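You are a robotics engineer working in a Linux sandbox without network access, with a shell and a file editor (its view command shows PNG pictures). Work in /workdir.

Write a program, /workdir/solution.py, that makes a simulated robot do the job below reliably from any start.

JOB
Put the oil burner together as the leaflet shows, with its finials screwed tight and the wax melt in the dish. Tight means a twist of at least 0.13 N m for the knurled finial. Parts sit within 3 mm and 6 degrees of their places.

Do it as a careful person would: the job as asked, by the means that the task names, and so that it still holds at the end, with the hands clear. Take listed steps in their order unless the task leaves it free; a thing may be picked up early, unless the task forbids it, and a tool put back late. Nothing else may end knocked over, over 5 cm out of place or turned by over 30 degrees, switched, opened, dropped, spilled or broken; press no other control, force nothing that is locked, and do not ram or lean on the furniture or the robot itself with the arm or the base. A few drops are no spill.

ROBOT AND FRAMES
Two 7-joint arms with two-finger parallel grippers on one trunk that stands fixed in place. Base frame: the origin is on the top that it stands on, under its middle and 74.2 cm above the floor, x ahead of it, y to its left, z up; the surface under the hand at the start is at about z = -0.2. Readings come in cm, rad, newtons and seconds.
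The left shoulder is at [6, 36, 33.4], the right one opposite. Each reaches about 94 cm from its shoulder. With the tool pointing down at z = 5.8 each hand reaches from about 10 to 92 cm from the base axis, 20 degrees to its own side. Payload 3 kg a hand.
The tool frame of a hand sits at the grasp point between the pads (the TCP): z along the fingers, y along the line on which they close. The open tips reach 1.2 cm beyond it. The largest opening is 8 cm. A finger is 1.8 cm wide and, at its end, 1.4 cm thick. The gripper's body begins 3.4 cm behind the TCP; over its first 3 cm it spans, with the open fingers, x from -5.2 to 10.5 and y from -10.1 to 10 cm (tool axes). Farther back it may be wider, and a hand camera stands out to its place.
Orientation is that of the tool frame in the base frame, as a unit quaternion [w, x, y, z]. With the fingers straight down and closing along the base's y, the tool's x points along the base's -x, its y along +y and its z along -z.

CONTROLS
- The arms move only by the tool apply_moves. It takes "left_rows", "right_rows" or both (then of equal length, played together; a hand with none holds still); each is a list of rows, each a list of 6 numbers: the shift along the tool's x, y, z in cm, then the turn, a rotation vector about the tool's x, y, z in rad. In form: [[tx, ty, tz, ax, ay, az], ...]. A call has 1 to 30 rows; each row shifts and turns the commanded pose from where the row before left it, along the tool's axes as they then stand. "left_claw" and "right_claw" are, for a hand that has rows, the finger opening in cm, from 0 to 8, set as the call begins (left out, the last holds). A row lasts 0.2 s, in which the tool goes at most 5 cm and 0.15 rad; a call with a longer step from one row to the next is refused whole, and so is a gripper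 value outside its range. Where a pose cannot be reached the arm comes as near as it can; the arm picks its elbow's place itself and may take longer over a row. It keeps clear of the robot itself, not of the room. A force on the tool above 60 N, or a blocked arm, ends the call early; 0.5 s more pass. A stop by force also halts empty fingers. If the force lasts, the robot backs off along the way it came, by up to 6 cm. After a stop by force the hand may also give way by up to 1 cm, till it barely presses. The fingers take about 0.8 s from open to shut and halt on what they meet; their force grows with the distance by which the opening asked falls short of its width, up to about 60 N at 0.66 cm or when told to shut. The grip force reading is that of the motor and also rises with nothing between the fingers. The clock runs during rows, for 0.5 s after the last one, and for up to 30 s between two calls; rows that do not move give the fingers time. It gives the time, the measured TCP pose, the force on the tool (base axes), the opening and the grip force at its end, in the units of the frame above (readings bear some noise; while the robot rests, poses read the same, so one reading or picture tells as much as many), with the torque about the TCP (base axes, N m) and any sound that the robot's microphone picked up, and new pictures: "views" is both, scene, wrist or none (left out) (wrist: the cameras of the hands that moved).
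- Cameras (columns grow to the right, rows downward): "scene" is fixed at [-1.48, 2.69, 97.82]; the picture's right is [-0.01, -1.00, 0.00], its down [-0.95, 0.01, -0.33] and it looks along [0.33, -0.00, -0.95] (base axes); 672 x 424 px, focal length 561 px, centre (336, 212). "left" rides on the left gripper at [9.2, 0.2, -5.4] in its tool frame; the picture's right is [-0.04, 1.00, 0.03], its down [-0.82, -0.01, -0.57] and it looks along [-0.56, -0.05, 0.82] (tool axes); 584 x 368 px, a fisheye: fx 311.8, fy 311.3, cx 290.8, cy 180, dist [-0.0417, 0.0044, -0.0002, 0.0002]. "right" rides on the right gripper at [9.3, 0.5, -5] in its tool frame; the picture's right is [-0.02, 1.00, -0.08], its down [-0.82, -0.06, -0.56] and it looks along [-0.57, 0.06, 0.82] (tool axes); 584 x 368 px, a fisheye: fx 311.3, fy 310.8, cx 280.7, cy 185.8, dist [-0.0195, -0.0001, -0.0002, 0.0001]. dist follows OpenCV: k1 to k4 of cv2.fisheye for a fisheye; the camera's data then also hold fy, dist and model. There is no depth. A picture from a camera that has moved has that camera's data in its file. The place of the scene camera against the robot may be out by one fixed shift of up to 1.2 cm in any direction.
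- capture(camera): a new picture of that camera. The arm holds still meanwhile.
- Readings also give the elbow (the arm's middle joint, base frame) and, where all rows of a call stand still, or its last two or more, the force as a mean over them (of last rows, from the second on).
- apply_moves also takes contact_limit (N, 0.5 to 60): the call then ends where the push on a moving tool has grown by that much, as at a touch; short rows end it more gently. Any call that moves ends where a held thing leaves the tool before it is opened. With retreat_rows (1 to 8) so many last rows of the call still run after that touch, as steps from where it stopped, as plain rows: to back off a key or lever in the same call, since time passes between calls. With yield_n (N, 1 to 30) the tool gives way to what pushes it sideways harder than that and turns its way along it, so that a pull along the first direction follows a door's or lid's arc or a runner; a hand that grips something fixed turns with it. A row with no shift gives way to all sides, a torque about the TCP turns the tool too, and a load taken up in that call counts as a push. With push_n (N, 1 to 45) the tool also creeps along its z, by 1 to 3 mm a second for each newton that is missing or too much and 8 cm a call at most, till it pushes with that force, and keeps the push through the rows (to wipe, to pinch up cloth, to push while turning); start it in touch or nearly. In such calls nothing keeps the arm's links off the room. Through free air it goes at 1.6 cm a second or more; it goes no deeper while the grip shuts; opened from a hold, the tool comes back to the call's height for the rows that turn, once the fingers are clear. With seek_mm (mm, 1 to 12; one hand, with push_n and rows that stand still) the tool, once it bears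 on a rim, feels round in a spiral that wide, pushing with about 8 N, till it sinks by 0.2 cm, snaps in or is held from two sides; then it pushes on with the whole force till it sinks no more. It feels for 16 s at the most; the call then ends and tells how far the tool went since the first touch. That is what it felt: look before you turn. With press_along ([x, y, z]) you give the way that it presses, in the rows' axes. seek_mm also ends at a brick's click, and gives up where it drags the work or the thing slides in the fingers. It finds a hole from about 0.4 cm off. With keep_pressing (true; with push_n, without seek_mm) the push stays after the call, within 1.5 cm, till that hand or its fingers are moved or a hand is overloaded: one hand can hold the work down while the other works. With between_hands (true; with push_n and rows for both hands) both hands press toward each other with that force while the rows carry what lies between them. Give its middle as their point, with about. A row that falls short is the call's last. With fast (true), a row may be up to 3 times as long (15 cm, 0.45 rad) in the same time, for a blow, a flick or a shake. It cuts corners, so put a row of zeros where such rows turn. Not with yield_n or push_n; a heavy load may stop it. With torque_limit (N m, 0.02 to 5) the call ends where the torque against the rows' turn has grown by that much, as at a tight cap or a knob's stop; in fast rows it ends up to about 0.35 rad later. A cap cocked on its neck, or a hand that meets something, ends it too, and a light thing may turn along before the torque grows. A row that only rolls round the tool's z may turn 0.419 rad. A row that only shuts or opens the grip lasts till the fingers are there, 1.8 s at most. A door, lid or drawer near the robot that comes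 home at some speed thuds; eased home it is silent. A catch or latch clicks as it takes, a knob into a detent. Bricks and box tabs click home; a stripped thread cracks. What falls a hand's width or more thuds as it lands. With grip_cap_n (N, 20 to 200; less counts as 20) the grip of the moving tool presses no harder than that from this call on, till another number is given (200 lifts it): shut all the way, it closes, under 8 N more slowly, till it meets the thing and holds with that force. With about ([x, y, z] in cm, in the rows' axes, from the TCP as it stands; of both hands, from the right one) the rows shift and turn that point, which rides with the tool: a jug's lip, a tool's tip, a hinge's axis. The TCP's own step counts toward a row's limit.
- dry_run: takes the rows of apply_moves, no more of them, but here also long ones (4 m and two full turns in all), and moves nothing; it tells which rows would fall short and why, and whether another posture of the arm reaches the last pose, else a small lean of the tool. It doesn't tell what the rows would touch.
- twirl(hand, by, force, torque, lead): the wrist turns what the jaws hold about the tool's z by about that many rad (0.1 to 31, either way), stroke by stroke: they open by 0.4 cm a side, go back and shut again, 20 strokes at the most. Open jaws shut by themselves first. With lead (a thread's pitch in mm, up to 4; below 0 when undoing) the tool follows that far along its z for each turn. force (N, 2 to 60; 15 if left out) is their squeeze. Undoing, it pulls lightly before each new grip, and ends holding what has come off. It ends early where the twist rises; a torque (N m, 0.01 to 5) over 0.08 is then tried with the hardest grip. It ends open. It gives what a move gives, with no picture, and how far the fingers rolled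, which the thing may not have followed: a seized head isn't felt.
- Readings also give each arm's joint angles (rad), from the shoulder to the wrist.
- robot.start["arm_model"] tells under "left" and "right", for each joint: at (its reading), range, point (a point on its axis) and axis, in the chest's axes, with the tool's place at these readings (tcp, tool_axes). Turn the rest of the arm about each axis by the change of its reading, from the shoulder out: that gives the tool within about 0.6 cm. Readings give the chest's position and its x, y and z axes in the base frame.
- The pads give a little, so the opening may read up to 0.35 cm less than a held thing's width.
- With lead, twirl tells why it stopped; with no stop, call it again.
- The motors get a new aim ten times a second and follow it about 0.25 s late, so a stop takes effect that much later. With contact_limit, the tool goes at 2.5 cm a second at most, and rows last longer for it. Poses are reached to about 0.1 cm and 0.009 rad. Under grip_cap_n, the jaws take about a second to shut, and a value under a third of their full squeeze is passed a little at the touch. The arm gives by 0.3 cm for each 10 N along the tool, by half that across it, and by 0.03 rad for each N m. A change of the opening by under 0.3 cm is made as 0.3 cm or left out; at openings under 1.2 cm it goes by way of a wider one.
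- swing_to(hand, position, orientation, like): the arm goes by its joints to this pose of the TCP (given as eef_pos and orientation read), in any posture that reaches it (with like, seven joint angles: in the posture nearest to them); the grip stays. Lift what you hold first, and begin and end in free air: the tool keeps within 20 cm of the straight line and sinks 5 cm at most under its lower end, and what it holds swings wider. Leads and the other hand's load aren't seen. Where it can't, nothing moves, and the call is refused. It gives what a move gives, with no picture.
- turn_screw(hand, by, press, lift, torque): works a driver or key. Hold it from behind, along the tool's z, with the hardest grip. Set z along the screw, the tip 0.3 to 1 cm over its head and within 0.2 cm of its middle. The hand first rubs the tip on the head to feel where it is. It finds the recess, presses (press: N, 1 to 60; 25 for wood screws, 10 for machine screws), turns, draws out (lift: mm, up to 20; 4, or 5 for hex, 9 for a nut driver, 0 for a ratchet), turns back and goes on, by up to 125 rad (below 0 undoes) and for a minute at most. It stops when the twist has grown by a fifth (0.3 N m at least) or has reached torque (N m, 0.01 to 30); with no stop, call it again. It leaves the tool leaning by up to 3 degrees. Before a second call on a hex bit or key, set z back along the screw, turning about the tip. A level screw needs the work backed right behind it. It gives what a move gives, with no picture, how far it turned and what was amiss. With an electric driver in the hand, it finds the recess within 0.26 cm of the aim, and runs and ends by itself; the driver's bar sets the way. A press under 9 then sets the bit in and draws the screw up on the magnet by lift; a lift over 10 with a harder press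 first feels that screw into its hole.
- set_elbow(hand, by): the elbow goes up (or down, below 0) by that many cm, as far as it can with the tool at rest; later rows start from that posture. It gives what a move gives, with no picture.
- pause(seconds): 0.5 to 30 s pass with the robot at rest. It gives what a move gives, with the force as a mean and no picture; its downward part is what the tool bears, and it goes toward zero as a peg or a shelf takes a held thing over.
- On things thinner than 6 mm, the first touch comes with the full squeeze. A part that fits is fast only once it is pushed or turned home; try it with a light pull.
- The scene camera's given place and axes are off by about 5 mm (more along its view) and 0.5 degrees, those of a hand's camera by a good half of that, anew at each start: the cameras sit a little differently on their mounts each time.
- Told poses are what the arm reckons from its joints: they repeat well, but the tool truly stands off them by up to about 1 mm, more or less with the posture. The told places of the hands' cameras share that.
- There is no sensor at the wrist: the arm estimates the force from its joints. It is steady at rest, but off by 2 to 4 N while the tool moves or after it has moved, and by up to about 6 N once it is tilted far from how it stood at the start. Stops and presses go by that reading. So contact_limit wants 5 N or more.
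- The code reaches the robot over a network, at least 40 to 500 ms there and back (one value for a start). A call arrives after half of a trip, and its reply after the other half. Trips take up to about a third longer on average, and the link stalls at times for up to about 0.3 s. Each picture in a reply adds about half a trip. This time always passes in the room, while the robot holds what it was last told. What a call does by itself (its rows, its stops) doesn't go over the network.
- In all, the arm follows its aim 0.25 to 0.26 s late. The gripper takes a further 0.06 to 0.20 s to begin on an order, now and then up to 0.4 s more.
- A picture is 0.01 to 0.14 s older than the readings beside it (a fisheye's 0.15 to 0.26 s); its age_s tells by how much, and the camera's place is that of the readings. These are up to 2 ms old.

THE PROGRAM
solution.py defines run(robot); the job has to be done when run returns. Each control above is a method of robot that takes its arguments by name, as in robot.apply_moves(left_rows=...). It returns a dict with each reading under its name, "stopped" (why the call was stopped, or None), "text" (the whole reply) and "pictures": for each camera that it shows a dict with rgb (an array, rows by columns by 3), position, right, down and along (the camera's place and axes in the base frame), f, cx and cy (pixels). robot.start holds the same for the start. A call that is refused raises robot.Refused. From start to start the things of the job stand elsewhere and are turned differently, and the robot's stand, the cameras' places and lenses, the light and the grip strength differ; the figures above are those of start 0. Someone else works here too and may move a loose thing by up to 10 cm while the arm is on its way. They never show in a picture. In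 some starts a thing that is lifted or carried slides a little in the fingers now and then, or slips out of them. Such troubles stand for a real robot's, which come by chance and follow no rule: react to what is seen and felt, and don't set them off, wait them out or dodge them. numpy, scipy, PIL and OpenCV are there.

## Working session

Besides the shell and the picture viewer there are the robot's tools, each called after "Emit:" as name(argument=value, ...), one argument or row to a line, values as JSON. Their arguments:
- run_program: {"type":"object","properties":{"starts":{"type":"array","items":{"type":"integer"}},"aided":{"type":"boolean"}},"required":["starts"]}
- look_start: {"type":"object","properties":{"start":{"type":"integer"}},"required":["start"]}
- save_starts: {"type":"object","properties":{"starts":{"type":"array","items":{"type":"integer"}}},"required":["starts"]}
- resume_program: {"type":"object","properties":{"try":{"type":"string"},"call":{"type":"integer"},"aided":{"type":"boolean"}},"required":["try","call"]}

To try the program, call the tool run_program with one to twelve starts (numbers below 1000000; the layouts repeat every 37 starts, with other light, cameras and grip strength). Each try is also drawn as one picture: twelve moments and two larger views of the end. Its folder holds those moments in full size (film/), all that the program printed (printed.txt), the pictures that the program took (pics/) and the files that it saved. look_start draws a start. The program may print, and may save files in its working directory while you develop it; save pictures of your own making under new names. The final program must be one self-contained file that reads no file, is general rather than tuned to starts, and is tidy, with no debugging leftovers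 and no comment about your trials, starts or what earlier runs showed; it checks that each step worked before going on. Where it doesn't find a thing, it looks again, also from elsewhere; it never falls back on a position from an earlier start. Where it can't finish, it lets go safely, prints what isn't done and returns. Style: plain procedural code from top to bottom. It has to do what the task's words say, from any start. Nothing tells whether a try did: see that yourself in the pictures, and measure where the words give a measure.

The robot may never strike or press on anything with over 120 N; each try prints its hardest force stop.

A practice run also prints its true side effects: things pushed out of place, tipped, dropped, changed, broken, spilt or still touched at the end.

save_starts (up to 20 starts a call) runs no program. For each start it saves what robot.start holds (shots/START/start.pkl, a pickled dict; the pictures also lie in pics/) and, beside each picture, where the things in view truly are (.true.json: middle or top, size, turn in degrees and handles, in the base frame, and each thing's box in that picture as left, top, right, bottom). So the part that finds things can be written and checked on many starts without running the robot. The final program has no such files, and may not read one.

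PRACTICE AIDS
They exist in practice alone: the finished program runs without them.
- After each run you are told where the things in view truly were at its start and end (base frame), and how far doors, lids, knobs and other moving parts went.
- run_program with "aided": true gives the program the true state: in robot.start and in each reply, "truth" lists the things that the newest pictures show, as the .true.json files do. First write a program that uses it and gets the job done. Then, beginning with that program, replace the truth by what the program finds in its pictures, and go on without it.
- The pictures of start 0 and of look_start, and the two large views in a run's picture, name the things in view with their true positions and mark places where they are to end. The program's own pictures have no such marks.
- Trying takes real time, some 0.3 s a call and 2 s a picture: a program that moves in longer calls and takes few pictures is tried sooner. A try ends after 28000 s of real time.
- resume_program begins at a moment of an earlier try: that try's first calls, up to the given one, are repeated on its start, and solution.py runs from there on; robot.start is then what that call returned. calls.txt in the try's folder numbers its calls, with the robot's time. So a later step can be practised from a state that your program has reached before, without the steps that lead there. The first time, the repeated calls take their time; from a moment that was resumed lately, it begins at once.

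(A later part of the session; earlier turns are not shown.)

Emit:
resume_program(
  try="047_start190",
  call=860,
  aided=true,
)

```text
start 190: the program crashed; ended at 1582 s after 255 calls; force stops 0; side effects: ob dish is still touched; picture: runs/048_start190/film.png
truly, at the start (base frame, cm): candle cup middle [30.1, 6.3, 1.1], turned 107.0 degrees; pink tea light middle [12.6, -18.4, 0.2], turned 179.0 degrees; glass wind shield middle [38.3, 2.8, 2.9], turned 45.0 degrees; brass dish ring middle [34.6, 16.8, 1.4], turned 100.0 degrees; wooden column middle [24.4, 10.1, 3.8], turned 10.0 degrees; wooden column middle [23.2, 14.8, 3.8], turned 59.0 degrees; wooden column middle [21.7, 21.3, 3.8], turned -11.0 degrees; ceramic dish middle [20.4, -38.9, 0.4], turned -129.0 degrees; lavender wax melt middle [38.9, -10.4, 1.1], turned -104.0 degrees; knurled finial middle [29.0, -30.4, 1.3], turned 112.0 degrees; knurled finial middle [41.9, -15.7, 1.3], turned -37.0 degrees; knurled finial middle [28.8, -43.9, 0.4], turned 38.0 degrees; oil burner leaflet middle [58.6, -2.9, 12.6], turned -85.0 degrees; blue t-shirt middle [39.1, 44.8, 2.2], its own corners (two of the hem, then the upper outer ends) [[32.6, 46.0, -0.5], [36.3, 37.6, -0.5], [39.6, 35.2, -0.5], [33.9, 52.6, -0.5]], the middle of its top edge [49.2, 43.7, -0.4], 20% lying open; spray bottle trigger middle [87.0, 42.0, 32.9], turned to -0.0 degrees (shut 0.0, open 20.0); spray bottle middle [88.5, 38.7, 23.9], turned -64.0 degrees
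truly, at the end (base frame, cm): candle cup middle [29.3, -6.6, 2.6], turned 12.0 degrees; pink tea light middle [29.3, -6.6, 3.6], turned 163.0 degrees; glass wind shield middle [29.3, -6.6, 4.4], turned -10.0 degrees; brass dish ring middle [28.8, -7.5, 9.1], turned 155.0 degrees; wooden column middle [33.7, -6.3, 5.4], turned 36.0 degrees; wooden column middle [26.7, -3.0, 5.4], turned 157.0 degrees; wooden column middle [27.2, -10.7, 5.4], turned -119.0 degrees; ceramic dish middle [29.1, -6.6, 9.7], turned 110.0 degrees; lavender wax melt middle [39.3, -13.8, 1.1], turned -105.0 degrees; knurled finial middle [26.6, -2.9, 10.4], turned 49.0 degrees; knurled finial middle [33.7, -6.3, 10.4], turned -125.0 degrees; knurled finial middle [27.3, -10.7, 10.4], turned -57.0 degrees; marble burner base middle [29.2, -6.6, 5.3], turned -85.0 degrees; green work board middle [32.6, -6.3, 0.5], turned -85.0 degrees; oil burner leaflet middle [58.6, -2.9, 12.6], turned -85.0 degrees; blue t-shirt middle [39.1, 44.8, 2.2], its own corners (two of the hem, then the upper outer ends) [[32.6, 46.0, -0.5], [36.3, 37.6, -0.5], [39.6, 35.2, -0.5], [33.9, 52.6, -0.5]], the middle of its top edge [49.2, 43.7, -0.4], 20% lying open
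truly, parts that move: spray bottle trigger turns from 0 (shut) to 20 (open) degrees: -0 at the start, -0 to -0 on the way, -0 at the end
[26.2  0.5 10.4] true turn per 36 deg stroke [3. 2. 1.]
  first [0.17, 0.33, 0.27, 0.28, 0.24, 0.36, 0.17, 0.21, 0.16, 0.17, 0.15, 0.12, 0.03, 0.02]
  mean  [0.15, 0.28, 0.34, 0.29, 0.24, 0.3, 0.24, 0.2, 0.18, 0.12, 0.12, 0.13, 0.1, 0.03]
[33.2 -2.8 10.4] true turn per 36 deg stroke [nan nan nan]
  first [-0.08, -0.08, -0.0, -0.07, 0.01, -0.0, -0.09, -0.02, -0.04, 0.03, 0.01, 0.13, 0.09, 0.02]
  mean  [-0.1, -0.1, 0.01, -0.05, -0.01, 0.01, -0.04, -0.02, -0.09, -0.05, -0.03, 0.0, 0.01, -0.06]
Traceback (most recent call last):
  File "solution.py", line 1733, in run
    slide(job, c + 3 * Z, D); settle(job, c + 0.55 * Z, D, 0.4, contact_limit=8)
                              ~~~~~~^^^^^^^^^^^^^^^^^^^^^^^^^^^^^^^^^^^^^^^^^^^^
  File "solution.py", line 895, in settle
    raise Setback("the hand met something on its way" if stopped else "the arm did not reach its pose")
<run_path>.Setback: the hand met something on its way
```

```bash
cd /workdir; cp dev/final_047.py solution.py; cmp solution.py runs/047_start181/solution.py && echo restored; grep -n -v apply_moves runs/047_start190/calls.txt | tail -22 | cut -d: -f2 | tr '\n' ';'; echo; sed -n 798,815p runs/047_start190/calls.txt | tr '\n' ';'
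```

```text
restored
614 971.3 s dry_run;617 976.3 s dry_run;620 979.2 s dry_run;628 991.2 s dry_run;637 1004.6 s dry_run;805 1233.1 s dry_run;809 1239.1 s dry_run;810 1239.4 s dry_run;813 1244.4 s dry_run;821 1256.8 s dry_run;830 1272.6 s dry_run;831 1272.8 s dry_run;835 1280.1 s dry_run;838 1283.4 s dry_run;844 1293.2 s dry_run;845 1293.5 s dry_run;856 1314.7 s dry_run;857 1314.9 s dry_run;861 1321.8 s dry_run;864 1326.6 s dry_run;871 1337.4 s dry_run;872 1337.6 s dry_run;
798 1225.9 s apply_moves;799 1226.8 s apply_moves;800 1227.7 s apply_moves;801 1228.6 s apply_moves;802 1229.7 s apply_moves;803 1231.4 s apply_moves;804 1232.3 s apply_moves;805 1233.1 s dry_run;806 1236.3 s apply_moves;807 1237.6 s apply_moves;808 1238.5 s apply_moves;809 1239.1 s dry_run;810 1239.4 s dry_run;811 1243.0 s apply_moves;812 1243.8 s apply_moves;813 1244.4 s dry_run;814 1247.3 s apply_moves;815 1248.2 s apply_moves;
```

```bash
cd /workdir/dev; cat final_047.py arms.py probe_hold.py > ../solution.py; python3 -c "import ast;ast.parse(open('../solution.py').read())" && echo probe ready
```

```text
probe ready
```

Emit:
resume_program(
  try="047_start190",
  call=804,
  aided=true,
)

```text
start 190: the program ran to its end; ended at 1573 s after 337 calls; force stops 0; side effects: none; picture: runs/049_start190/film.png
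truly, at the start (base frame, cm): candle cup middle [30.1, 6.3, 1.1], turned 107.0 degrees; pink tea light middle [12.6, -18.4, 0.2], turned 179.0 degrees; glass wind shield middle [38.3, 2.8, 2.9], turned 45.0 degrees; brass dish ring middle [34.6, 16.8, 1.4], turned 100.0 degrees; wooden column middle [24.4, 10.1, 3.8], turned 10.0 degrees; wooden column middle [23.2, 14.8, 3.8], turned 59.0 degrees; wooden column middle [21.7, 21.3, 3.8], turned -11.0 degrees; ceramic dish middle [20.4, -38.9, 0.4], turned -129.0 degrees; lavender wax melt middle [38.9, -10.4, 1.1], turned -104.0 degrees; knurled finial middle [29.0, -30.4, 1.3], turned 112.0 degrees; knurled finial middle [41.9, -15.7, 1.3], turned -37.0 degrees; knurled finial middle [28.8, -43.9, 0.4], turned 38.0 degrees; oil burner leaflet middle [58.6, -2.9, 12.6], turned -85.0 degrees; blue t-shirt middle [39.1, 44.8, 2.2], its own corners (two of the hem, then the upper outer ends) [[32.6, 46.0, -0.5], [36.3, 37.6, -0.5], [39.6, 35.2, -0.5], [33.9, 52.6, -0.5]], the middle of its top edge [49.2, 43.7, -0.4], 20% lying open; spray bottle trigger middle [87.0, 42.0, 32.9], turned to -0.0 degrees (shut 0.0, open 20.0); spray bottle middle [88.5, 38.7, 23.9], turned -64.0 degrees
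truly, at the end (base frame, cm): candle cup middle [28.7, -3.2, 2.6], turned 12.0 degrees; pink tea light middle [28.7, -3.1, 3.6], turned 164.0 degrees; glass wind shield middle [28.7, -3.2, 4.4], turned -9.0 degrees; brass dish ring middle [28.3, -4.1, 9.1], turned 155.0 degrees; wooden column middle [33.2, -2.8, 5.4], turned 36.0 degrees; wooden column middle [26.2, 0.5, 5.4], turned 158.0 degrees; wooden column middle [26.8, -7.3, 5.4], turned -119.0 degrees; ceramic dish middle [20.4, -38.9, 0.4], turned -129.0 degrees; lavender wax melt middle [38.9, -10.4, 1.1], turned -104.0 degrees; knurled finial middle [26.2, 0.5, 10.4], turned 49.0 degrees; knurled finial middle [33.2, -2.8, 10.4], turned -131.0 degrees; knurled finial middle [26.8, -7.3, 10.4], turned -60.0 degrees; marble burner base middle [28.7, -3.2, 5.3], turned -85.0 degrees; green work board middle [32.1, -2.9, 0.5], turned -85.0 degrees; oil burner leaflet middle [58.6, -2.9, 12.6], turned -85.0 degrees; blue t-shirt middle [39.1, 44.8, 2.2], its own corners (two of the hem, then the upper outer ends) [[32.6, 46.0, -0.5], [36.3, 37.6, -0.5], [39.6, 35.2, -0.5], [33.9, 52.6, -0.5]], the middle of its top edge [49.2, 43.7, -0.4], 20% lying open
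truly, parts that move: spray bottle trigger turns from 0 (shut) to 20 (open) degrees: -0 at the start, -0 to -0 on the way, -0 at the end
[26.2  0.5 10.4] true turn per 36 deg stroke [3. 2. 3.]
  first [0.27, 0.32, 0.36, 0.26, 0.33, 0.29, 0.25, 0.23, 0.21, 0.09, 0.01, 0.04, -0.02, 0.0]
  mean  [0.08, 0.26, 0.32, 0.27, 0.3, 0.33, 0.27, 0.3, 0.25, 0.18, 0.1, 0.11, 0.07, 0.06]
[33.2 -2.8 10.4] true turn per 36 deg stroke [2. 2. 2.]
  first [0.28, 0.21, 0.17, 0.18, 0.18, 0.09, 0.1, 0.07, 0.1, 0.06, 0.05, -0.0, -0.07, -0.19]
  mean  [0.27, 0.27, 0.22, 0.23, 0.19, 0.18, 0.17, 0.11, 0.12, 0.1, 0.1, 0.07, -0.01, -0.07]
[26.8 -7.3 10.4] true turn per 36 deg stroke [1. 1. 1.]
  first [0.14, 0.22, 0.24, 0.17, 0.09, 0.1, 0.08, -0.01, -0.06, -0.01, -0.11, 0.05, 0.16, 0.3]
  mean  [0.22, 0.22, 0.25, 0.18, 0.1, 0.1, 0.1, 0.07, -0.01, 0.01, -0.06, -0.06, 0.08, 0.26]
```

```bash
cd /workdir; cp dev/final_047.py solution.py; cmp solution.py runs/047_start181/solution.py && echo restored; grep -c "truth" solution.py; tail -16 solution.py
```

```text
restored
0

def run(robot):
    job = Record(robot=robot, now={}, arms={hand: load_arm(robot.start, hand) for hand in ("left", "right")},
                 mount=np.zeros(6), surveys=0, base=None, room=None, loose=[], fitted=[], held=None,
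                 next=None, carried=False, failed=[], berth=BERTHS[0])
    noted(job, robot.start)
    try:
        clear_the_stage(job)
        find_base(job)
        for step in STEPS:
            do_step(job, step)
            job.base.built += 1
    except (Setback, robot.Refused) as trouble:
        print(f"Stopped: {trouble}. Not done: " + ", ".join(step[0] for step in STEPS[len(job.fitted):]))
    if job.base is not None:
        leave(job)
```

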